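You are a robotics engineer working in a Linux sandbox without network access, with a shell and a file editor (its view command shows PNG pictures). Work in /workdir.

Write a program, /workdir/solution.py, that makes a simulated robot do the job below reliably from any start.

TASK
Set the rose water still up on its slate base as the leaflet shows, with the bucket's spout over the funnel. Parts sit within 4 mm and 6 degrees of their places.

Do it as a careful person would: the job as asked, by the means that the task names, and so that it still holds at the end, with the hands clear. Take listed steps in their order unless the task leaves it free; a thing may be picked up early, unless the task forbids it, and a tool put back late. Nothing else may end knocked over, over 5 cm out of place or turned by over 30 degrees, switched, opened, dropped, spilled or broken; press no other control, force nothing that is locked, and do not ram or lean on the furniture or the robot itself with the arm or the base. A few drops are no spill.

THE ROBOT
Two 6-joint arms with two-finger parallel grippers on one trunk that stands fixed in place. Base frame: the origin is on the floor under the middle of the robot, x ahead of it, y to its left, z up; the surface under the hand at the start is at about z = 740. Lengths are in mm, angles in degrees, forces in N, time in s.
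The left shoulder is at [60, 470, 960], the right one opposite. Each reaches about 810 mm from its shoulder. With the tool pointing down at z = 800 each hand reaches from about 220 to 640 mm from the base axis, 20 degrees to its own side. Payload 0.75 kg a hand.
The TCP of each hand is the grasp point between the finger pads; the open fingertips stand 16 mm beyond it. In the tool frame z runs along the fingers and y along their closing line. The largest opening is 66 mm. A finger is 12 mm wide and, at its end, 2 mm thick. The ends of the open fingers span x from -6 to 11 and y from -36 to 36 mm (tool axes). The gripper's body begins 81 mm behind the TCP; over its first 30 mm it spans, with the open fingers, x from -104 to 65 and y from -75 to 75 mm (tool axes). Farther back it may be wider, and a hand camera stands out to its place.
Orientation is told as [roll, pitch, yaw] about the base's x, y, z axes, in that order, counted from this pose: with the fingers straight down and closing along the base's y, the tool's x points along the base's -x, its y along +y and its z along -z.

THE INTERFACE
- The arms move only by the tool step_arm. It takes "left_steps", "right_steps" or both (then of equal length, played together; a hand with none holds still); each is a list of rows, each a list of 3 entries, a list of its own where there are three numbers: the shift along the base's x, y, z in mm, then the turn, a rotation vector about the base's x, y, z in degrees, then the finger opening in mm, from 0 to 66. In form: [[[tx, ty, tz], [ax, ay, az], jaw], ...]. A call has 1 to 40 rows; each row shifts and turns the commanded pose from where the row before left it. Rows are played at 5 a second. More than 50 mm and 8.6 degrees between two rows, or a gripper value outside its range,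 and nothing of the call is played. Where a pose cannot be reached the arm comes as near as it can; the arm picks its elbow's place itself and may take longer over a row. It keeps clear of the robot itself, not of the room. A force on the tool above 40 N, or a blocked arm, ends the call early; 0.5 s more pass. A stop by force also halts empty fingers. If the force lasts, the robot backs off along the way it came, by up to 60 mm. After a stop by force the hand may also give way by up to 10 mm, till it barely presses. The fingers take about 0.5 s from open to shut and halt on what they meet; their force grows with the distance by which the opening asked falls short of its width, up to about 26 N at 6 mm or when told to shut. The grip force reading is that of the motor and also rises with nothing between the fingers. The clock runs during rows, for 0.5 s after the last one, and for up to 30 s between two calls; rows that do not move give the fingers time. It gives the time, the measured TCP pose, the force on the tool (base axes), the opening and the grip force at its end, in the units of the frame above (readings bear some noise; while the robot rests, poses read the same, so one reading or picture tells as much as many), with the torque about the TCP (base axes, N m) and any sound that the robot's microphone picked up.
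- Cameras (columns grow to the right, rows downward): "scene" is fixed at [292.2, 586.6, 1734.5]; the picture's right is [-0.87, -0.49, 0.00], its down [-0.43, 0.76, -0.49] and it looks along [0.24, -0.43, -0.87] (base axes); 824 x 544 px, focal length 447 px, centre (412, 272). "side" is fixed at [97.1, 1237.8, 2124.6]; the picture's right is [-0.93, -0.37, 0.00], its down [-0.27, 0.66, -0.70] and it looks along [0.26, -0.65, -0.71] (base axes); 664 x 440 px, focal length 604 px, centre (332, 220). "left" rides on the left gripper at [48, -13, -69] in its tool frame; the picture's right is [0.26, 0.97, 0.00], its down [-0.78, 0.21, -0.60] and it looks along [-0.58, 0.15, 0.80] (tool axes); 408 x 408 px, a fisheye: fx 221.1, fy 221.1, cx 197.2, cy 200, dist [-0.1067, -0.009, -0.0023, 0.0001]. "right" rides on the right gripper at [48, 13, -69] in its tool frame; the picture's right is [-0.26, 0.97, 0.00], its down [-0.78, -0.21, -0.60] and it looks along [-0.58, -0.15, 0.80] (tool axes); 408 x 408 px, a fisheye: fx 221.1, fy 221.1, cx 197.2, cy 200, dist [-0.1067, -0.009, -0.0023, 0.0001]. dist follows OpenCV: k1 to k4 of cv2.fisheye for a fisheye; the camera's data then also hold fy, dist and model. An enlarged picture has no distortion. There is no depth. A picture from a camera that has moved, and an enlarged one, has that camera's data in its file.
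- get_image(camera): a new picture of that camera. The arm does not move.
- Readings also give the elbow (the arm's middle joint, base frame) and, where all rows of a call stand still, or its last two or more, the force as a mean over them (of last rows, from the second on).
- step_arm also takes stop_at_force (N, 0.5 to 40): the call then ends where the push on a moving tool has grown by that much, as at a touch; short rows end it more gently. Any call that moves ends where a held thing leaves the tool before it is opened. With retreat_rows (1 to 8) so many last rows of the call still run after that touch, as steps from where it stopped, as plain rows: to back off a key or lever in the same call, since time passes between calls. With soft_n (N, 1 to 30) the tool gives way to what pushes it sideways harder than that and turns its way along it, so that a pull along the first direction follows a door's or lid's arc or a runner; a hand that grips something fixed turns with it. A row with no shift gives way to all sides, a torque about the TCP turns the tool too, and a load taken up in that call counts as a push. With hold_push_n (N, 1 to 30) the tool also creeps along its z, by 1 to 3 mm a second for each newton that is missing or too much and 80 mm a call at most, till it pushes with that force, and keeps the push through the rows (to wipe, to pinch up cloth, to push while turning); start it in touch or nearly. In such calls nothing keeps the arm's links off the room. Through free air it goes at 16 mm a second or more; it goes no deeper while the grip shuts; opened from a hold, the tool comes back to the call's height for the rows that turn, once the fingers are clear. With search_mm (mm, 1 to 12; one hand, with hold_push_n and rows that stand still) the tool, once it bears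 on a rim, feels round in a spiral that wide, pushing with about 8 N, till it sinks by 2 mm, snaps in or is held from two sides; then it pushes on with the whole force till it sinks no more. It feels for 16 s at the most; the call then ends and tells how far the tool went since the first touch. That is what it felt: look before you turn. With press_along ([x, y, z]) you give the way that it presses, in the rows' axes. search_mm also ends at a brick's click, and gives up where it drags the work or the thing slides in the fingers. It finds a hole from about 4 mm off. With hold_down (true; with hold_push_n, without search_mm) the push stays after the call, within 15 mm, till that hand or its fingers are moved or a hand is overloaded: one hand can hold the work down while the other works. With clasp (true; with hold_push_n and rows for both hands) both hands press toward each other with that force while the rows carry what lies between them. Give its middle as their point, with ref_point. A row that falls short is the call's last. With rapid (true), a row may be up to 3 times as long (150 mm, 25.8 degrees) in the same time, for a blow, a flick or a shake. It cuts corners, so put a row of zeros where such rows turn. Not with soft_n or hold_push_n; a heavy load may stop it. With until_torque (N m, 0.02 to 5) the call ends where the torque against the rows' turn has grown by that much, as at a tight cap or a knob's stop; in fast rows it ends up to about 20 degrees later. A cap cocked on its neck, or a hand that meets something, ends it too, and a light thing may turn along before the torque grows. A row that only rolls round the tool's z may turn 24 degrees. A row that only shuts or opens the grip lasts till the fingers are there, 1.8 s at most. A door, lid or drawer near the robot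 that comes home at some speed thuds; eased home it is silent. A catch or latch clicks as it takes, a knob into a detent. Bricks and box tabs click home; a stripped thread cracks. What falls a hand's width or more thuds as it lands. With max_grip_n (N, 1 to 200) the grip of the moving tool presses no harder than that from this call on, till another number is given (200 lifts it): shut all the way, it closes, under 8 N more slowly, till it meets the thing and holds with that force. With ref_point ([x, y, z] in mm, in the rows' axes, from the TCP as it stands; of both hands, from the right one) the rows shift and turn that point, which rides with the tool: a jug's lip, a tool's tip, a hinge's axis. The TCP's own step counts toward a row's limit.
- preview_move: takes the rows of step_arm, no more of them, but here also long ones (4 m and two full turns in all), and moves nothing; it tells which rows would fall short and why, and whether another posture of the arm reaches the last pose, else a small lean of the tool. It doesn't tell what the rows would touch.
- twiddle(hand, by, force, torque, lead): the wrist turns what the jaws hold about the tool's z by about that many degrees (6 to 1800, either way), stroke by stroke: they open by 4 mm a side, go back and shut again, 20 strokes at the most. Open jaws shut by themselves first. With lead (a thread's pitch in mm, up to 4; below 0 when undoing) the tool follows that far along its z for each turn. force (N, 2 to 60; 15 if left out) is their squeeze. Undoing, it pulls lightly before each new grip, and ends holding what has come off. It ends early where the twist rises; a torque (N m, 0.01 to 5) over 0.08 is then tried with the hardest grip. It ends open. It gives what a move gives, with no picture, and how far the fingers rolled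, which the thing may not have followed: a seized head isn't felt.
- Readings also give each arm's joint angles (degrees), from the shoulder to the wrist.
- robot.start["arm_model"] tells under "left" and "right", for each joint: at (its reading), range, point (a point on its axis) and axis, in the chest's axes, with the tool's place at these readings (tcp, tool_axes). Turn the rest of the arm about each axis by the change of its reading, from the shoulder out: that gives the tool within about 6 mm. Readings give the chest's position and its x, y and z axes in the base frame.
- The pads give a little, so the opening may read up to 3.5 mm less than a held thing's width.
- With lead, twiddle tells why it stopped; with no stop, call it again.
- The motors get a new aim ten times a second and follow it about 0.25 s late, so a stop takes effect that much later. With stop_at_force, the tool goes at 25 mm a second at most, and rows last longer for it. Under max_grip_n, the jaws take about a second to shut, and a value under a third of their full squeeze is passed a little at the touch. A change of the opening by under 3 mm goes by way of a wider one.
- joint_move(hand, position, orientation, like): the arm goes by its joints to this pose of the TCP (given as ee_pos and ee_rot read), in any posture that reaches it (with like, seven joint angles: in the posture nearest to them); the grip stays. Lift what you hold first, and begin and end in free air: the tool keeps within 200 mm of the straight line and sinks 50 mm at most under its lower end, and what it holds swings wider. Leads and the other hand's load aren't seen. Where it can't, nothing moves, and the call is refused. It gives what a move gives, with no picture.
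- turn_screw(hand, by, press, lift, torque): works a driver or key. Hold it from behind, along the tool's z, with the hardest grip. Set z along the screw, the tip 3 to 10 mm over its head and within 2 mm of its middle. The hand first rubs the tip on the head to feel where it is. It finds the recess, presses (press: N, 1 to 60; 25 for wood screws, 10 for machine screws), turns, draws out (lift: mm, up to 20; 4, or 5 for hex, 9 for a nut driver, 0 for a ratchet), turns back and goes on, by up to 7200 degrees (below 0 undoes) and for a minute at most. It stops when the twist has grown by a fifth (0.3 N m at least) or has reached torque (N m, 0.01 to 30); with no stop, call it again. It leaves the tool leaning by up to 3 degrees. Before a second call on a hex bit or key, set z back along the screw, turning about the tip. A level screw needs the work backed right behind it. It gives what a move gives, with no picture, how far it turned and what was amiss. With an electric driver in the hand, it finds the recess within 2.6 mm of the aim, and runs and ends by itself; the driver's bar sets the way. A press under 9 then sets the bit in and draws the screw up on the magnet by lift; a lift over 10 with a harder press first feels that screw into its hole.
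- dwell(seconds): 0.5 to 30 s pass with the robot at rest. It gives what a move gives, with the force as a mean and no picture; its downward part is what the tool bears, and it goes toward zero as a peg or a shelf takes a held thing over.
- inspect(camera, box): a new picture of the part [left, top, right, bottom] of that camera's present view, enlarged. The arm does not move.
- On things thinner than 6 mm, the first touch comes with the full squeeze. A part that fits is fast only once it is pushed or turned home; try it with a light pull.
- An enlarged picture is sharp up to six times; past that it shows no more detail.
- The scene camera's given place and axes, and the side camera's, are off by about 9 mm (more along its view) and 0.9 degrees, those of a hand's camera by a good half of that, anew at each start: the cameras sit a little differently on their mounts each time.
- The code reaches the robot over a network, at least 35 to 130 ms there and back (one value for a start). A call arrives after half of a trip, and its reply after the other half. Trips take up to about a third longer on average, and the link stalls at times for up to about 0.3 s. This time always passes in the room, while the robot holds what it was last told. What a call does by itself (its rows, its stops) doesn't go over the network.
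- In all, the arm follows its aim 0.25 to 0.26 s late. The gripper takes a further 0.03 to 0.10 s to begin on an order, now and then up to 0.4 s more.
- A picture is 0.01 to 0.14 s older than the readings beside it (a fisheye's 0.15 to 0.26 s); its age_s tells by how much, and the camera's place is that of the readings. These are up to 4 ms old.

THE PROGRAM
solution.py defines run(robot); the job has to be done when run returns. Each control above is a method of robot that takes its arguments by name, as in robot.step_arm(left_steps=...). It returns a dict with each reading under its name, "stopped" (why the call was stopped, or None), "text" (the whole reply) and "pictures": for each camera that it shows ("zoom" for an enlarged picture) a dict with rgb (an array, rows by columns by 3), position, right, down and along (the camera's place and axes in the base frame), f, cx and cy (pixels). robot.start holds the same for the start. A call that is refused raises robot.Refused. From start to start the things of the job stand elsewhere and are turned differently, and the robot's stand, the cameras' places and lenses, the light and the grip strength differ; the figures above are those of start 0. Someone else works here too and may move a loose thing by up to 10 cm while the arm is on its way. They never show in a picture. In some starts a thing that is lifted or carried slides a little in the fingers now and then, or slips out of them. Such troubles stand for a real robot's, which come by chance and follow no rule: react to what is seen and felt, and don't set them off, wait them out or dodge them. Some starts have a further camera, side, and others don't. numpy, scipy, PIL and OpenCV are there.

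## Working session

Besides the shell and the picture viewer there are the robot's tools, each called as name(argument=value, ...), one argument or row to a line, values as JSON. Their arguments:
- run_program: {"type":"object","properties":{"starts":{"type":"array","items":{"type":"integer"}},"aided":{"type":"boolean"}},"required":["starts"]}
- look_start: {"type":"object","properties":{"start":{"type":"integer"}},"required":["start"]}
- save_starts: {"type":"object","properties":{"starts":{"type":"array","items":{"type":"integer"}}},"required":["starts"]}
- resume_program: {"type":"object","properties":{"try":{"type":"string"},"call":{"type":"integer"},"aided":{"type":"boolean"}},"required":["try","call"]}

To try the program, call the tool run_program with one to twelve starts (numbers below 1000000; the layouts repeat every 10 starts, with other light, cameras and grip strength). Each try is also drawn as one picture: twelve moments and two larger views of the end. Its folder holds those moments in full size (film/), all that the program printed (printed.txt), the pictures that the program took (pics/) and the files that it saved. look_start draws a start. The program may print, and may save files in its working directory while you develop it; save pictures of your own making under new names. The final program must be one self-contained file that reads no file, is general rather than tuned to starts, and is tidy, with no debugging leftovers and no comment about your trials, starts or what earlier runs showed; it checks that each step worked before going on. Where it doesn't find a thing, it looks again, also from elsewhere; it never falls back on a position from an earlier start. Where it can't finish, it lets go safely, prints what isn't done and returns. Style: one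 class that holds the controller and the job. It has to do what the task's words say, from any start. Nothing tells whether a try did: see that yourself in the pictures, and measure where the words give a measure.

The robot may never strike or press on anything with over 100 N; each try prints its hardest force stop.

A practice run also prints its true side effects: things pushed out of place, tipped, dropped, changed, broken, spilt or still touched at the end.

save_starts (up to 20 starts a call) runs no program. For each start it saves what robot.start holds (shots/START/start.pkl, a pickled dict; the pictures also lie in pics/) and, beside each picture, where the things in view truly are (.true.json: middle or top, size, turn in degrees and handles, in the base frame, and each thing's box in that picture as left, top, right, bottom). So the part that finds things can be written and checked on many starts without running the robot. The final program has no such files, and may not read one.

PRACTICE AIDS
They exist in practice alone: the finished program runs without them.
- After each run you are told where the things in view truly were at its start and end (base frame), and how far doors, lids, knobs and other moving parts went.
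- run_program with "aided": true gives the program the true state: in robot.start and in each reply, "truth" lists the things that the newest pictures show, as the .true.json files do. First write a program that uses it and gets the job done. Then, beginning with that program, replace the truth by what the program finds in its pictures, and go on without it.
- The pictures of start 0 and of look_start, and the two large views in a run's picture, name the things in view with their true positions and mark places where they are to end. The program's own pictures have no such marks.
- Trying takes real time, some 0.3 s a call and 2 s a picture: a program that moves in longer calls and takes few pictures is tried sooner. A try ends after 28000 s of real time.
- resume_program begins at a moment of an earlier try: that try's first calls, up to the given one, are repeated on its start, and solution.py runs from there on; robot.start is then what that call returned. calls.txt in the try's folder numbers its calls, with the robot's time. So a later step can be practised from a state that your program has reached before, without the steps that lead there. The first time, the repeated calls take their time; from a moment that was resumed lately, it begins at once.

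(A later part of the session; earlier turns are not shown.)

run_program(
  starts=[47327,165,167,172,203,204,206,228,229,230,231,236],
)

```text
start 47327: the program ran to its end; ended at 741 s after 537 calls; force stops 0; side effects: none; picture: runs/038_start47327/film.png
truly, at the start (base frame, mm): slate still base middle [488.0, -5.0, 757.0], turned -13.0 degrees; spirit burner middle [467.0, 375.0, 761.0], turned -5.0 degrees; brass wick holder middle [495.0, 448.0, 753.0], turned -69.0 degrees; black pot stand middle [594.0, 282.0, 777.0], turned 71.0 degrees; copper pot middle [443.0, 167.0, 788.0], turned -177.0 degrees; sieve plate middle [536.0, 151.0, 762.0], turned -137.0 degrees; copper column middle [615.0, 170.0, 785.0], turned 100.0 degrees; rose petal basket middle [518.0, 300.0, 778.0], turned -87.0 degrees; onion dome middle [621.0, 479.0, 771.0], turned -113.0 degrees; rose water bottle middle [316.0, -286.0, 786.0], turned -86.0 degrees; drip funnel middle [368.0, -160.0, 761.0], turned -83.0 degrees; wooden pillar middle [692.0, -175.0, 808.0], turned -167.0 degrees; cooling bucket middle [605.0, -435.0, 790.0], turned -169.0 degrees; cooling coil middle [490.0, -165.0, 786.0], turned 118.0 degrees; arched steam pipe middle [420.0, -275.0, 768.0], turned 98.0 degrees; cooler parts board middle [494.0, -352.0, 752.0], turned -91.0 degrees
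truly, at the end (base frame, mm): slate still base middle [488.0, -5.0, 757.0], turned -13.0 degrees; spirit burner middle [399.0, 15.0, 770.0], turned -41.0 degrees; brass wick holder middle [399.0, 15.0, 784.0], turned -121.0 degrees; black pot stand middle [399.0, 15.0, 786.0], turned 32.0 degrees; copper pot middle [400.0, 15.0, 841.0], turned -166.0 degrees; sieve plate middle [400.0, 14.0, 877.0], turned -153.0 degrees; copper column middle [400.0, 14.0, 904.0], turned 76.0 degrees; rose petal basket middle [401.0, 14.0, 923.0], turned -127.0 degrees; onion dome middle [399.0, 14.0, 959.0], turned -166.0 degrees; rose water bottle middle [586.0, -27.0, 804.0], turned 112.0 degrees; drip funnel middle [586.0, -27.0, 851.0], turned -72.0 degrees; wooden pillar middle [516.0, -11.0, 826.0], turned -129.0 degrees; cooling bucket middle [539.0, -17.0, 924.0], turned -13.0 degrees; cooling coil middle [516.0, -11.0, 943.0], turned 44.0 degrees; arched steam pipe middle [458.0, 2.0, 1002.0], turned -13.0 degrees
survey 101s cpu 12 []
the stand is not where it was
the left arm stopped in row 10 (left hand): the held thing left the tool; the commanded pose is now the measured one
The still is set up.
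end 683s cpu 67 calls 537 seated 14

start 165: the program ran to its end; ended at 788 s after 543 calls; force stops 0; side effects: none; picture: runs/038_start165/film.png
truly, at the start (base frame, mm): slate still base middle [450.0, -104.0, 757.0], turned 4.0 degrees; spirit burner middle [343.0, 241.0, 761.0], turned 29.0 degrees; brass wick holder middle [351.0, 362.0, 748.0], turned -68.0 degrees; black pot stand middle [560.0, 151.0, 777.0], turned -65.0 degrees; copper pot middle [425.0, 130.0, 788.0], turned -90.0 degrees; sieve plate middle [477.0, 277.0, 762.0], turned 0.0 degrees; copper column middle [415.0, 427.0, 776.0], turned 115.0 degrees; rose petal basket middle [369.0, 20.0, 769.0], turned -63.0 degrees; onion dome middle [517.0, 34.0, 771.0], turned -6.0 degrees; rose water bottle middle [523.0, -502.0, 795.0], turned 60.0 degrees; drip funnel middle [624.0, -633.0, 761.0], turned 39.0 degrees; wooden pillar middle [370.0, -642.0, 808.0], turned 123.0 degrees; cooling bucket middle [338.0, -424.0, 790.0], turned 54.0 degrees; cooling coil middle [472.0, -245.0, 786.0], turned 121.0 degrees; arched steam pipe middle [329.0, -243.0, 764.0], turned -39.0 degrees; cooler parts board middle [440.0, -435.0, 752.0], turned -90.0 degrees
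truly, at the end (base frame, mm): slate still base middle [450.0, -104.0, 757.0], turned 4.0 degrees; spirit burner middle [358.0, -110.0, 770.0], turned 145.0 degrees; brass wick holder middle [359.0, -110.0, 784.0], turned 105.0 degrees; black pot stand middle [358.0, -110.0, 786.0], turned -94.0 degrees; copper pot middle [358.0, -110.0, 841.0], turned -102.0 degrees; sieve plate middle [358.0, -110.0, 877.0], turned 89.0 degrees; copper column middle [359.0, -110.0, 904.0], turned -165.0 degrees; rose petal basket middle [359.0, -109.0, 923.0], turned -70.0 degrees; onion dome middle [358.0, -110.0, 959.0], turned -3.0 degrees; rose water bottle middle [550.0, -97.0, 804.0], turned 106.0 degrees; drip funnel middle [551.0, -97.0, 851.0], turned 86.0 degrees; wooden pillar middle [478.0, -102.0, 826.0], turned -164.0 degrees; cooling bucket middle [501.0, -101.0, 924.0], turned 4.0 degrees; cooling coil middle [479.0, -102.0, 943.0], turned 115.0 degrees; arched steam pipe middle [419.0, -107.0, 1002.0], turned 4.0 degrees; boiler parts board middle [440.0, 195.0, 748.0], turned -90.0 degrees
survey 117s cpu 17 ['bucket [-20.2 -41.4   0.7] t0/0', 'pipe [ -0.6 -15.1 -10.8] t98/0']
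the basket is not where it was
the pipe is not where it was
The still is set up.
end 708s cpu 72 calls 543 seated 14

start 167: the program ran to its end; ended at 2764 s after 1472 calls; force stops 0; side effects: none; picture: runs/038_start167/film.png
truly, at the start (base frame, mm): slate still base middle [488.0, -5.0, 757.0], turned -13.0 degrees; spirit burner middle [467.0, 375.0, 761.0], turned -5.0 degrees; brass wick holder middle [495.0, 449.0, 753.0], turned -69.0 degrees; black pot stand middle [593.0, 282.0, 777.0], turned 71.0 degrees; copper pot middle [443.0, 167.0, 788.0], turned -177.0 degrees; sieve plate middle [536.0, 151.0, 762.0], turned -137.0 degrees; copper column middle [615.0, 170.0, 785.0], turned 100.0 degrees; rose petal basket middle [518.0, 301.0, 778.0], turned -87.0 degrees; onion dome middle [621.0, 479.0, 771.0], turned -113.0 degrees; rose water bottle middle [316.0, -286.0, 786.0], turned -86.0 degrees; drip funnel middle [368.0, -160.0, 761.0], turned -83.0 degrees; wooden pillar middle [692.0, -174.0, 808.0], turned -167.0 degrees; cooling bucket middle [606.0, -435.0, 790.0], turned -169.0 degrees; cooling coil middle [490.0, -165.0, 786.0], turned 118.0 degrees; arched steam pipe middle [420.0, -275.0, 768.0], turned 98.0 degrees; boiler parts board middle [489.0, 276.0, 748.0], turned -94.0 degrees
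truly, at the end (base frame, mm): slate still base middle [488.0, -5.0, 757.0], turned -13.0 degrees; spirit burner middle [399.0, 15.0, 770.0], turned -44.0 degrees; brass wick holder middle [399.0, 15.0, 784.0], turned -118.0 degrees; black pot stand middle [399.0, 16.0, 786.0], turned 32.0 degrees; copper pot middle [398.0, 16.0, 841.0], turned 162.0 degrees; sieve plate middle [399.0, 15.0, 877.0], turned -151.0 degrees; copper column middle [398.0, 16.0, 904.0], turned 83.0 degrees; rose petal basket middle [399.0, 16.0, 923.0], turned -130.0 degrees; onion dome middle [398.0, 15.0, 959.0], turned -174.0 degrees; rose water bottle middle [585.0, -27.0, 804.0], turned 107.0 degrees; drip funnel middle [585.0, -27.0, 851.0], turned -78.0 degrees; wooden pillar middle [516.0, -11.0, 826.0], turned -134.0 degrees; cooling bucket middle [539.0, -17.0, 924.0], turned -13.0 degrees; cooling coil middle [1012.0, -412.0, 766.0], turned -32.0 degrees; arched steam pipe middle [420.0, -275.0, 768.0], turned 98.0 degrees
survey 122s cpu 17 []
the right arm stopped in row 15 (right hand): the held thing left the tool; the commanded pose is now the measured one
the coil is not where it was
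the coil is not where it was
the coil is not where it was
the coil was not found
the coil was not found
the coil was not found
the coil was not found
the coil was not found
the coil was not found
no grip takes the coil to its place
the coil is not where it was
the coil is not where it was
the coil was not found
Not in place: coil, pipe
end 1876s cpu 367 calls 1472 seated 12

start 172: the program ran to its end; ended at 875 s after 565 calls; force stops 0; side effects: none; picture: runs/038_start172/film.png
truly, at the start (base frame, mm): slate still base middle [537.0, -17.0, 757.0], turned 85.0 degrees; spirit burner middle [355.0, -149.0, 752.0], turned 59.0 degrees; brass wick holder middle [607.0, 277.0, 753.0], turned -34.0 degrees; black pot stand middle [284.0, 412.0, 773.0], turned 30.0 degrees; copper pot middle [425.0, 230.0, 788.0], turned -90.0 degrees; sieve plate middle [306.0, 120.0, 753.0], turned -49.0 degrees; copper column middle [581.0, 459.0, 776.0], turned 148.0 degrees; rose petal basket middle [379.0, 436.0, 774.0], turned -164.0 degrees; onion dome middle [639.0, 208.0, 769.0], turned -76.0 degrees; rose water bottle middle [433.0, -340.0, 795.0], turned 12.0 degrees; drip funnel middle [304.0, -291.0, 770.0], turned -115.0 degrees; wooden pillar middle [579.0, -393.0, 817.0], turned 150.0 degrees; cooling bucket middle [313.0, -529.0, 764.0], turned -172.0 degrees; cooling coil middle [567.0, -511.0, 786.0], turned 112.0 degrees; arched steam pipe middle [367.0, -2.0, 764.0], turned -144.0 degrees; cooler parts board middle [444.0, -323.0, 752.0], turned -90.0 degrees
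truly, at the end (base frame, mm): slate still base middle [537.0, -17.0, 757.0], turned 85.0 degrees; spirit burner middle [528.0, -109.0, 770.0], turned 54.0 degrees; brass wick holder middle [527.0, -109.0, 784.0], turned -119.0 degrees; black pot stand middle [528.0, -109.0, 786.0], turned 145.0 degrees; copper pot middle [529.0, -109.0, 841.0], turned 10.0 degrees; sieve plate middle [528.0, -109.0, 877.0], turned -99.0 degrees; copper column middle [529.0, -110.0, 904.0], turned 164.0 degrees; rose petal basket middle [530.0, -110.0, 923.0], turned 26.0 degrees; onion dome middle [529.0, -109.0, 959.0], turned -64.0 degrees; rose water bottle middle [547.0, 83.0, 804.0], turned -69.0 degrees; drip funnel middle [547.0, 83.0, 851.0], turned 67.0 degrees; wooden pillar middle [540.0, 11.0, 826.0], turned 64.0 degrees; cooling bucket middle [541.0, 34.0, 924.0], turned 84.0 degrees; cooling coil middle [539.0, 11.0, 943.0], turned 71.0 degrees; arched steam pipe middle [534.0, -49.0, 1002.0], turned -94.0 degrees
survey 134s cpu 21 []
the bucket is not where it was
The still is set up.
end 769s cpu 76 calls 565 seated 14

start 203: the program ran to its end; ended at 754 s after 495 calls; force stops 0; side effects: none; picture: runs/038_start203/film.png
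truly, at the start (base frame, mm): slate still base middle [514.0, -120.0, 757.0], turned -89.0 degrees; spirit burner middle [399.0, -165.0, 752.0], turned 167.0 degrees; brass wick holder middle [432.0, 212.0, 762.0], turned -114.0 degrees; black pot stand middle [400.0, 340.0, 775.0], turned -112.0 degrees; copper pot middle [450.0, 109.0, 788.0], turned -94.0 degrees; sieve plate middle [382.0, -42.0, 753.0], turned -56.0 degrees; copper column middle [547.0, 419.0, 766.0], turned 177.0 degrees; rose petal basket middle [584.0, 157.0, 778.0], turned 80.0 degrees; onion dome middle [492.0, 208.0, 780.0], turned -5.0 degrees; rose water bottle middle [743.0, -533.0, 786.0], turned -180.0 degrees; drip funnel middle [354.0, -345.0, 770.0], turned -73.0 degrees; wooden pillar middle [593.0, -629.0, 764.0], turned -7.0 degrees; cooling bucket middle [419.0, -542.0, 792.0], turned 141.0 degrees; cooling coil middle [375.0, -243.0, 786.0], turned 157.0 degrees; arched steam pipe middle [733.0, -263.0, 764.0], turned -130.0 degrees; cooler parts board middle [479.0, -437.0, 752.0], turned -88.0 degrees
truly, at the end (base frame, mm): slate still base middle [514.0, -120.0, 757.0], turned -89.0 degrees; spirit burner middle [512.0, -29.0, 770.0], turned 153.0 degrees; brass wick holder middle [513.0, -29.0, 784.0], turned 169.0 degrees; black pot stand middle [512.0, -29.0, 786.0], turned 82.0 degrees; copper pot middle [513.0, -29.0, 841.0], turned -102.0 degrees; sieve plate middle [513.0, -29.0, 877.0], turned -40.0 degrees; copper column middle [513.0, -29.0, 904.0], turned 0.0 degrees; rose petal basket middle [514.0, -30.0, 923.0], turned 17.0 degrees; onion dome middle [513.0, -29.0, 959.0], turned -110.0 degrees; rose water bottle middle [516.0, -220.0, 804.0],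 turned -150.0 degrees; drip funnel middle [516.0, -220.0, 851.0], turned -80.0 degrees; wooden pillar middle [515.0, -148.0, 826.0], turned -19.0 degrees; cooling bucket middle [514.0, -171.0, 924.0], turned -90.0 degrees; cooling coil middle [515.0, -148.0, 943.0], turned -66.0 degrees; arched steam pipe middle [514.0, -88.0, 1002.0], turned -89.0 degrees
survey 112s cpu 14 ['funnel [ 1.8 -9.8  0.9] t7/0']
The still is set up.
end 673s cpu 66 calls 495 seated 14

start 204: the program ran to its end; ended at 797 s after 541 calls; force stops 0; side effects: none; picture: runs/038_start204/film.png
truly, at the start (base frame, mm): slate still base middle [510.0, -70.0, 757.0], turned -90.0 degrees; spirit burner middle [663.0, -89.0, 752.0], turned -23.0 degrees; brass wick holder middle [428.0, 112.0, 753.0], turned -100.0 degrees; black pot stand middle [331.0, 305.0, 774.0], turned -36.0 degrees; copper pot middle [504.0, 261.0, 788.0], turned 27.0 degrees; sieve plate middle [383.0, 60.0, 753.0], turned -9.0 degrees; copper column middle [493.0, 365.0, 785.0], turned 81.0 degrees; rose petal basket middle [376.0, 459.0, 769.0], turned -95.0 degrees; onion dome middle [617.0, 267.0, 780.0], turned -41.0 degrees; rose water bottle middle [453.0, -265.0, 795.0], turned -62.0 degrees; drip funnel middle [471.0, -381.0, 770.0], turned -116.0 degrees; wooden pillar middle [624.0, -596.0, 764.0], turned -1.0 degrees; cooling bucket middle [712.0, -288.0, 764.0], turned 70.0 degrees; cooling coil middle [349.0, -34.0, 786.0], turned 91.0 degrees; arched steam pipe middle [406.0, -108.0, 764.0], turned -98.0 degrees; boiler parts board middle [490.0, 245.0, 748.0], turned -90.0 degrees
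truly, at the end (base frame, mm): slate still base middle [510.0, -70.0, 757.0], turned -90.0 degrees; spirit burner middle [510.0, 22.0, 770.0], turned 7.0 degrees; brass wick holder middle [509.0, 23.0, 784.0], turned 126.0 degrees; black pot stand middle [510.0, 22.0, 786.0], turned 99.0 degrees; copper pot middle [510.0, 21.0, 841.0], turned -10.0 degrees; sieve plate middle [511.0, 21.0, 877.0], turned -10.0 degrees; copper column middle [510.0, 22.0, 904.0], turned -176.0 degrees; rose petal basket middle [511.0, 21.0, 923.0], turned -7.0 degrees; onion dome middle [510.0, 22.0, 959.0], turned -56.0 degrees; rose water bottle middle [509.0, -170.0, 804.0], turned -51.0 degrees; drip funnel middle [509.0, -171.0, 851.0], turned -95.0 degrees; wooden pillar middle [510.0, -98.0, 826.0], turned 46.0 degrees; cooling bucket middle [511.0, -120.0, 924.0], turned -90.0 degrees; cooling coil middle [512.0, -97.0, 943.0], turned 83.0 degrees; arched steam pipe middle [511.0, -38.0, 1002.0], turned -89.0 degrees
survey 93s cpu 15 []
The still is set up.
end 713s cpu 78 calls 541 seated 14

start 206: the program ran to its end; ended at 976 s after 608 calls; force stops 0; side effects: none; picture: runs/038_start206/film.png
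truly, at the start (base frame, mm): slate still base middle [583.0, -78.0, 757.0], turned 173.0 degrees; spirit burner middle [555.0, 208.0, 761.0], turned 158.0 degrees; brass wick holder middle [310.0, 66.0, 753.0], turned 124.0 degrees; black pot stand middle [479.0, 487.0, 768.0], turned 60.0 degrees; copper pot middle [524.0, 353.0, 788.0], turned -73.0 degrees; sieve plate middle [307.0, 482.0, 753.0], turned 29.0 degrees; copper column middle [503.0, 52.0, 776.0], turned -11.0 degrees; rose petal basket middle [329.0, 335.0, 778.0], turned 13.0 degrees; onion dome middle [580.0, 61.0, 771.0], turned -3.0 degrees; rose water bottle middle [333.0, -113.0, 786.0], turned -47.0 degrees; drip funnel middle [306.0, -458.0, 753.0], turned 108.0 degrees; wooden pillar middle [637.0, -265.0, 808.0], turned -57.0 degrees; cooling bucket middle [443.0, -217.0, 790.0], turned -2.0 degrees; cooling coil middle [665.0, -375.0, 786.0], turned 80.0 degrees; arched steam pipe middle [318.0, -317.0, 768.0], turned -37.0 degrees; boiler parts board middle [440.0, 295.0, 748.0], turned -90.0 degrees
truly, at the end (base frame, mm): slate still base middle [583.0, -78.0, 757.0], turned 173.0 degrees; spirit burner middle [675.0, -89.0, 770.0], turned 78.0 degrees; brass wick holder middle [675.0, -90.0, 784.0], turned 47.0 degrees; black pot stand middle [675.0, -89.0, 786.0], turned 24.0 degrees; copper pot middle [675.0, -89.0, 841.0], turned -105.0 degrees; sieve plate middle [675.0, -88.0, 877.0], turned -105.0 degrees; copper column middle [676.0, -88.0, 904.0], turned -21.0 degrees; rose petal basket middle [675.0, -88.0, 923.0], turned -10.0 degrees; onion dome middle [676.0, -88.0, 959.0], turned -17.0 degrees; rose water bottle middle [484.0, -65.0, 804.0], turned -36.0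 degrees; drip funnel middle [483.0, -66.0, 851.0], turned -2.0 degrees; wooden pillar middle [556.0, -74.0, 826.0], turned -41.0 degrees; cooling bucket middle [533.0, -72.0, 924.0], turned 174.0 degrees; cooling coil middle [556.0, -74.0, 943.0], turned 164.0 degrees; arched steam pipe middle [616.0, -81.0, 1002.0], turned 174.0 degrees; boiler parts board middle [440.0, 295.0, 748.0], turned -90.0 degrees
survey 99s cpu 14 []
The still is set up.
end 802s cpu 78 calls 608 seated 14

start 228: the program ran to its end; ended at 1162 s after 774 calls; force stops 0; side effects: none; picture: runs/038_start228/film.png
truly, at the start (base frame, mm): slate still base middle [641.0, 129.0, 757.0], turned -1.0 degrees; spirit burner middle [358.0, 401.0, 761.0], turned -105.0 degrees; brass wick holder middle [671.0, 393.0, 753.0], turned 1.0 degrees; black pot stand middle [328.0, 523.0, 774.0], turned -117.0 degrees; copper pot middle [318.0, 292.0, 782.0], turned 0.0 degrees; sieve plate middle [392.0, 189.0, 753.0], turned 133.0 degrees; copper column middle [476.0, 418.0, 785.0], turned -18.0 degrees; rose petal basket middle [490.0, 266.0, 769.0], turned -169.0 degrees; onion dome middle [464.0, 576.0, 780.0], turned -156.0 degrees; rose water bottle middle [479.0, -393.0, 786.0], turned -13.0 degrees; drip funnel middle [501.0, -271.0, 770.0], turned -156.0 degrees; wooden pillar middle [702.0, -389.0, 808.0], turned 33.0 degrees; cooling bucket middle [616.0, -104.0, 790.0], turned 51.0 degrees; cooling coil middle [634.0, 10.0, 786.0], turned -145.0 degrees; arched steam pipe middle [411.0, -133.0, 773.0], turned -23.0 degrees; boiler parts board middle [491.0, 456.0, 748.0], turned -87.0 degrees
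truly, at the end (base frame, mm): slate still base middle [641.0, 129.0, 757.0], turned -1.0 degrees; spirit burner middle [549.0, 130.0, 770.0], turned -165.0 degrees; brass wick holder middle [550.0, 130.0, 784.0], turned -34.0 degrees; black pot stand middle [550.0, 131.0, 786.0], turned -68.0 degrees; copper pot middle [551.0, 131.0, 841.0], turned -157.0 degrees; sieve plate middle [551.0, 130.0, 877.0], turned 134.0 degrees; copper column middle [551.0, 130.0, 904.0], turned -38.0 degrees; rose petal basket middle [552.0, 130.0, 923.0], turned -157.0 degrees; onion dome middle [551.0, 130.0, 959.0], turned -65.0 degrees; rose water bottle middle [741.0, 127.0, 804.0], turned -11.0 degrees; drip funnel middle [742.0, 127.0, 851.0], turned -29.0 degrees; wooden pillar middle [669.0, 129.0, 826.0], turned -16.0 degrees; cooling bucket middle [693.0, 128.0, 924.0], turned -1.0 degrees; cooling coil middle [669.0, 129.0, 943.0], turned 120.0 degrees; arched steam pipe middle [610.0, 130.0, 1002.0], turned -1.0 degrees
survey 107s cpu 13 []
the left arm stopped in row 10 (left hand): the held thing left the tool; the commanded pose is now the measured one
the pipe left the fingers
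the pipe is not where it was
the pipe is not where it was
The still is set up.
end 945s cpu 95 calls 774 seated 14

start 229: the program ran to its end; ended at 677 s after 469 calls; force stops 0; side effects: none; picture: runs/038_start229/film.png
truly, at the start (base frame, mm): slate still base middle [460.0, -20.0, 757.0], turned -90.0 degrees; spirit burner middle [299.0, 0.0, 752.0], turned -125.0 degrees; brass wick holder middle [289.0, 480.0, 753.0], turned 126.0 degrees; black pot stand middle [355.0, 416.0, 777.0], turned -115.0 degrees; copper pot middle [626.0, -25.0, 779.0], turned -74.0 degrees; sieve plate middle [519.0, 433.0, 759.0], turned 156.0 degrees; copper column middle [590.0, 113.0, 776.0], turned -43.0 degrees; rose petal basket middle [534.0, 271.0, 778.0], turned -40.0 degrees; onion dome middle [341.0, 98.0, 771.0], turned 73.0 degrees; rose water bottle middle [638.0, -128.0, 786.0], turned 100.0 degrees; drip funnel middle [291.0, -484.0, 761.0], turned 19.0 degrees; wooden pillar middle [427.0, -514.0, 808.0], turned -14.0 degrees; cooling bucket middle [546.0, -295.0, 790.0], turned 73.0 degrees; cooling coil middle [331.0, -125.0, 786.0], turned -10.0 degrees; arched steam pipe middle [330.0, -335.0, 768.0], turned 19.0 degrees; boiler parts board middle [440.0, 295.0, 748.0], turned -90.0 degrees
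truly, at the end (base frame, mm): slate still base middle [460.0, -20.0, 757.0], turned -90.0 degrees; spirit burner middle [460.0, 72.0, 770.0], turned -103.0 degrees; brass wick holder middle [460.0, 73.0, 784.0], turned 81.0 degrees; black pot stand middle [460.0, 72.0, 786.0], turned -150.0 degrees; copper pot middle [460.0, 72.0, 841.0], turned -60.0 degrees; sieve plate middle [460.0, 72.0, 877.0], turned 102.0 degrees; copper column middle [460.0, 72.0, 904.0], turned -42.0 degrees; rose petal basket middle [461.0, 72.0, 923.0], turned -58.0 degrees; onion dome middle [460.0, 72.0, 959.0], turned 79.0 degrees; rose water bottle middle [461.0, -120.0, 804.0], turned 110.0 degrees; drip funnel middle [460.0, -120.0, 851.0], turned 42.0 degrees; wooden pillar middle [460.0, -48.0, 826.0], turned 48.0 degrees; cooling bucket middle [459.0, -71.0, 924.0], turned -90.0 degrees; cooling coil middle [459.0, -48.0, 943.0], turned 3.0 degrees; arched steam pipe middle [460.0, 12.0, 1002.0], turned -90.0 degrees; cooler parts board middle [440.0, -335.0, 752.0], turned -90.0 degrees
survey 100s cpu 13 []
The still is set up.
end 618s cpu 62 calls 469 seated 14

start 230: the program ran to its end; ended at 676 s after 478 calls; force stops 0; side effects: none; picture: runs/038_start230/film.png
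truly, at the start (base frame, mm): slate still base middle [510.0, -20.0, 757.0], turned -90.0 degrees; spirit burner middle [366.0, 314.0, 761.0], turned 114.0 degrees; brass wick holder middle [391.0, 88.0, 753.0], turned 150.0 degrees; black pot stand middle [506.0, 487.0, 768.0], turned 179.0 degrees; copper pot middle [527.0, 209.0, 788.0], turned -71.0 degrees; sieve plate middle [625.0, 261.0, 760.0], turned -4.0 degrees; copper column middle [446.0, 367.0, 785.0], turned -76.0 degrees; rose petal basket middle [604.0, 353.0, 778.0], turned 134.0 degrees; onion dome middle [635.0, 62.0, 771.0], turned -4.0 degrees; rose water bottle middle [579.0, -359.0, 795.0], turned 155.0 degrees; drip funnel middle [618.0, -244.0, 770.0], turned -120.0 degrees; wooden pillar middle [616.0, -510.0, 808.0], turned -138.0 degrees; cooling bucket middle [498.0, -234.0, 790.0], turned 25.0 degrees; cooling coil middle [678.0, -70.0, 786.0], turned 141.0 degrees; arched steam pipe middle [472.0, -403.0, 773.0], turned 102.0 degrees; cooler parts board middle [490.0, -335.0, 752.0], turned -90.0 degrees
truly, at the end (base frame, mm): slate still base middle [510.0, -20.0, 757.0], turned -90.0 degrees; spirit burner middle [510.0, 71.0, 770.0], turned 95.0 degrees; brass wick holder middle [510.0, 71.0, 784.0], turned 157.0 degrees; black pot stand middle [511.0, 71.0, 786.0], turned 135.0 degrees; copper pot middle [511.0, 72.0, 841.0], turned -93.0 degrees; sieve plate middle [510.0, 72.0, 877.0], turned -26.0 degrees; copper column middle [510.0, 72.0, 904.0], turned -103.0 degrees; rose petal basket middle [510.0, 72.0, 923.0], turned 107.0 degrees; onion dome middle [510.0, 72.0, 959.0], turned 21.0 degrees; rose water bottle middle [510.0, -119.0, 804.0], turned -177.0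 degrees; drip funnel middle [511.0, -119.0, 851.0], turned -107.0 degrees; wooden pillar middle [510.0, -48.0, 826.0], turned -89.0 degrees; cooling bucket middle [510.0, -71.0, 924.0], turned -90.0 degrees; cooling coil middle [511.0, -48.0, 943.0], turned 138.0 degrees; arched steam pipe middle [510.0, 13.0, 1002.0], turned -90.0 degrees
survey 106s cpu 12 []
The still is set up.
end 625s cpu 63 calls 478 seated 14

start 231: the program ran to its end; ended at 1203 s after 778 calls; force stops 0; side effects: none; picture: runs/038_start231/film.png
truly, at the start (base frame, mm): slate still base middle [654.0, -107.0, 757.0], turned -6.0 degrees; spirit burner middle [505.0, 17.0, 752.0], turned 65.0 degrees; brass wick holder middle [355.0, 283.0, 762.0], turned 48.0 degrees; black pot stand middle [362.0, 435.0, 768.0], turned 126.0 degrees; copper pot middle [388.0, 3.0, 779.0], turned -19.0 degrees; sieve plate middle [453.0, 230.0, 762.0], turned -90.0 degrees; copper column middle [498.0, 460.0, 766.0], turned -1.0 degrees; rose petal basket middle [622.0, 62.0, 769.0], turned -111.0 degrees; onion dome middle [690.0, 349.0, 764.0], turned 112.0 degrees; rose water bottle middle [410.0, -359.0, 795.0], turned 128.0 degrees; drip funnel middle [703.0, -313.0, 761.0], turned 69.0 degrees; wooden pillar middle [772.0, -396.0, 808.0], turned -139.0 degrees; cooling bucket middle [523.0, -327.0, 790.0], turned -21.0 degrees; cooling coil middle [317.0, -374.0, 786.0], turned 104.0 degrees; arched steam pipe middle [417.0, -491.0, 768.0], turned 129.0 degrees; cooler parts board middle [490.0, -385.0, 752.0], turned -90.0 degrees
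truly, at the end (base frame, mm): slate still base middle [654.0, -107.0, 757.0], turned -6.0 degrees; spirit burner middle [563.0, -98.0, 770.0], turned 21.0 degrees; brass wick holder middle [563.0, -97.0, 784.0], turned 135.0 degrees; black pot stand middle [561.0, -99.0, 786.0], turned -28.0 degrees; copper pot middle [561.0, -100.0, 841.0], turned -28.0 degrees; sieve plate middle [562.0, -100.0, 877.0], turned 165.0 degrees; copper column middle [561.0, -100.0, 904.0], turned -165.0 degrees; rose petal basket middle [562.0, -100.0, 923.0], turned -158.0 degrees; onion dome middle [562.0, -100.0, 959.0], turned 114.0 degrees; rose water bottle middle [754.0, -117.0, 804.0], turned 57.0 degrees; drip funnel middle [754.0, -118.0, 851.0], turned 116.0 degrees; wooden pillar middle [682.0, -110.0, 826.0], turned -59.0 degrees; cooling bucket middle [705.0, -112.0, 924.0], turned -6.0 degrees; cooling coil middle [682.0, -110.0, 943.0], turned -133.0 degrees; arched steam pipe middle [622.0, -105.0, 1002.0], turned 175.0 degrees
survey 109s cpu 16 []
the right arm stopped in row 12 (right hand): the held thing left the tool; the commanded pose is now the measured one
the left arm stopped in row 18 (left hand): the held thing left the tool; the commanded pose is now the measured one
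The still is set up.
end 975s cpu 114 calls 778 seated 14

start 236: the program ran to its end; ended at 962 s after 610 calls; force stops 0; side effects: none; picture: runs/038_start236/film.png
truly, at the start (base frame, mm): slate still base middle [583.0, -78.0, 757.0], turned 173.0 degrees; spirit burner middle [555.0, 208.0, 761.0], turned 158.0 degrees; brass wick holder middle [310.0, 66.0, 753.0], turned 124.0 degrees; black pot stand middle [479.0, 487.0, 768.0], turned 60.0 degrees; copper pot middle [524.0, 353.0, 788.0], turned -73.0 degrees; sieve plate middle [307.0, 482.0, 753.0], turned 29.0 degrees; copper column middle [503.0, 52.0, 776.0], turned -11.0 degrees; rose petal basket middle [329.0, 335.0, 778.0], turned 13.0 degrees; onion dome middle [580.0, 61.0, 771.0], turned -3.0 degrees; rose water bottle middle [333.0, -113.0, 786.0], turned -47.0 degrees; drip funnel middle [306.0, -458.0, 753.0], turned 108.0 degrees; wooden pillar middle [637.0, -265.0, 808.0], turned -57.0 degrees; cooling bucket middle [443.0, -217.0, 790.0], turned -2.0 degrees; cooling coil middle [665.0, -375.0, 786.0], turned 80.0 degrees; arched steam pipe middle [318.0, -317.0, 768.0], turned -37.0 degrees; boiler parts board middle [440.0, 295.0, 748.0], turned -90.0 degrees
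truly, at the end (base frame, mm): slate still base middle [583.0, -78.0, 757.0], turned 173.0 degrees; spirit burner middle [675.0, -89.0, 770.0], turned 77.0 degrees; brass wick holder middle [675.0, -89.0, 784.0], turned 41.0 degrees; black pot stand middle [674.0, -90.0, 786.0], turned 23.0 degrees; copper pot middle [674.0, -90.0, 841.0], turned -115.0 degrees; sieve plate middle [675.0, -90.0, 877.0], turned -97.0 degrees; copper column middle [675.0, -89.0, 904.0], turned -39.0 degrees; rose petal basket middle [675.0, -89.0, 923.0], turned -24.0 degrees; onion dome middle [676.0, -89.0, 959.0], turned -17.0 degrees; rose water bottle middle [484.0, -65.0, 804.0], turned -66.0 degrees; drip funnel middle [484.0, -66.0, 851.0], turned -8.0 degrees; wooden pillar middle [556.0, -75.0, 826.0], turned -42.0 degrees; cooling bucket middle [533.0, -71.0, 924.0], turned 173.0 degrees; cooling coil middle [557.0, -74.0, 943.0], turned 133.0 degrees; arched steam pipe middle [616.0, -81.0, 1002.0], turned 173.0 degrees; boiler parts board middle [440.0, 295.0, 748.0], turned -90.0 degrees
survey 111s cpu 17 []
The still is set up.
end 790s cpu 79 calls 610 seated 14
```

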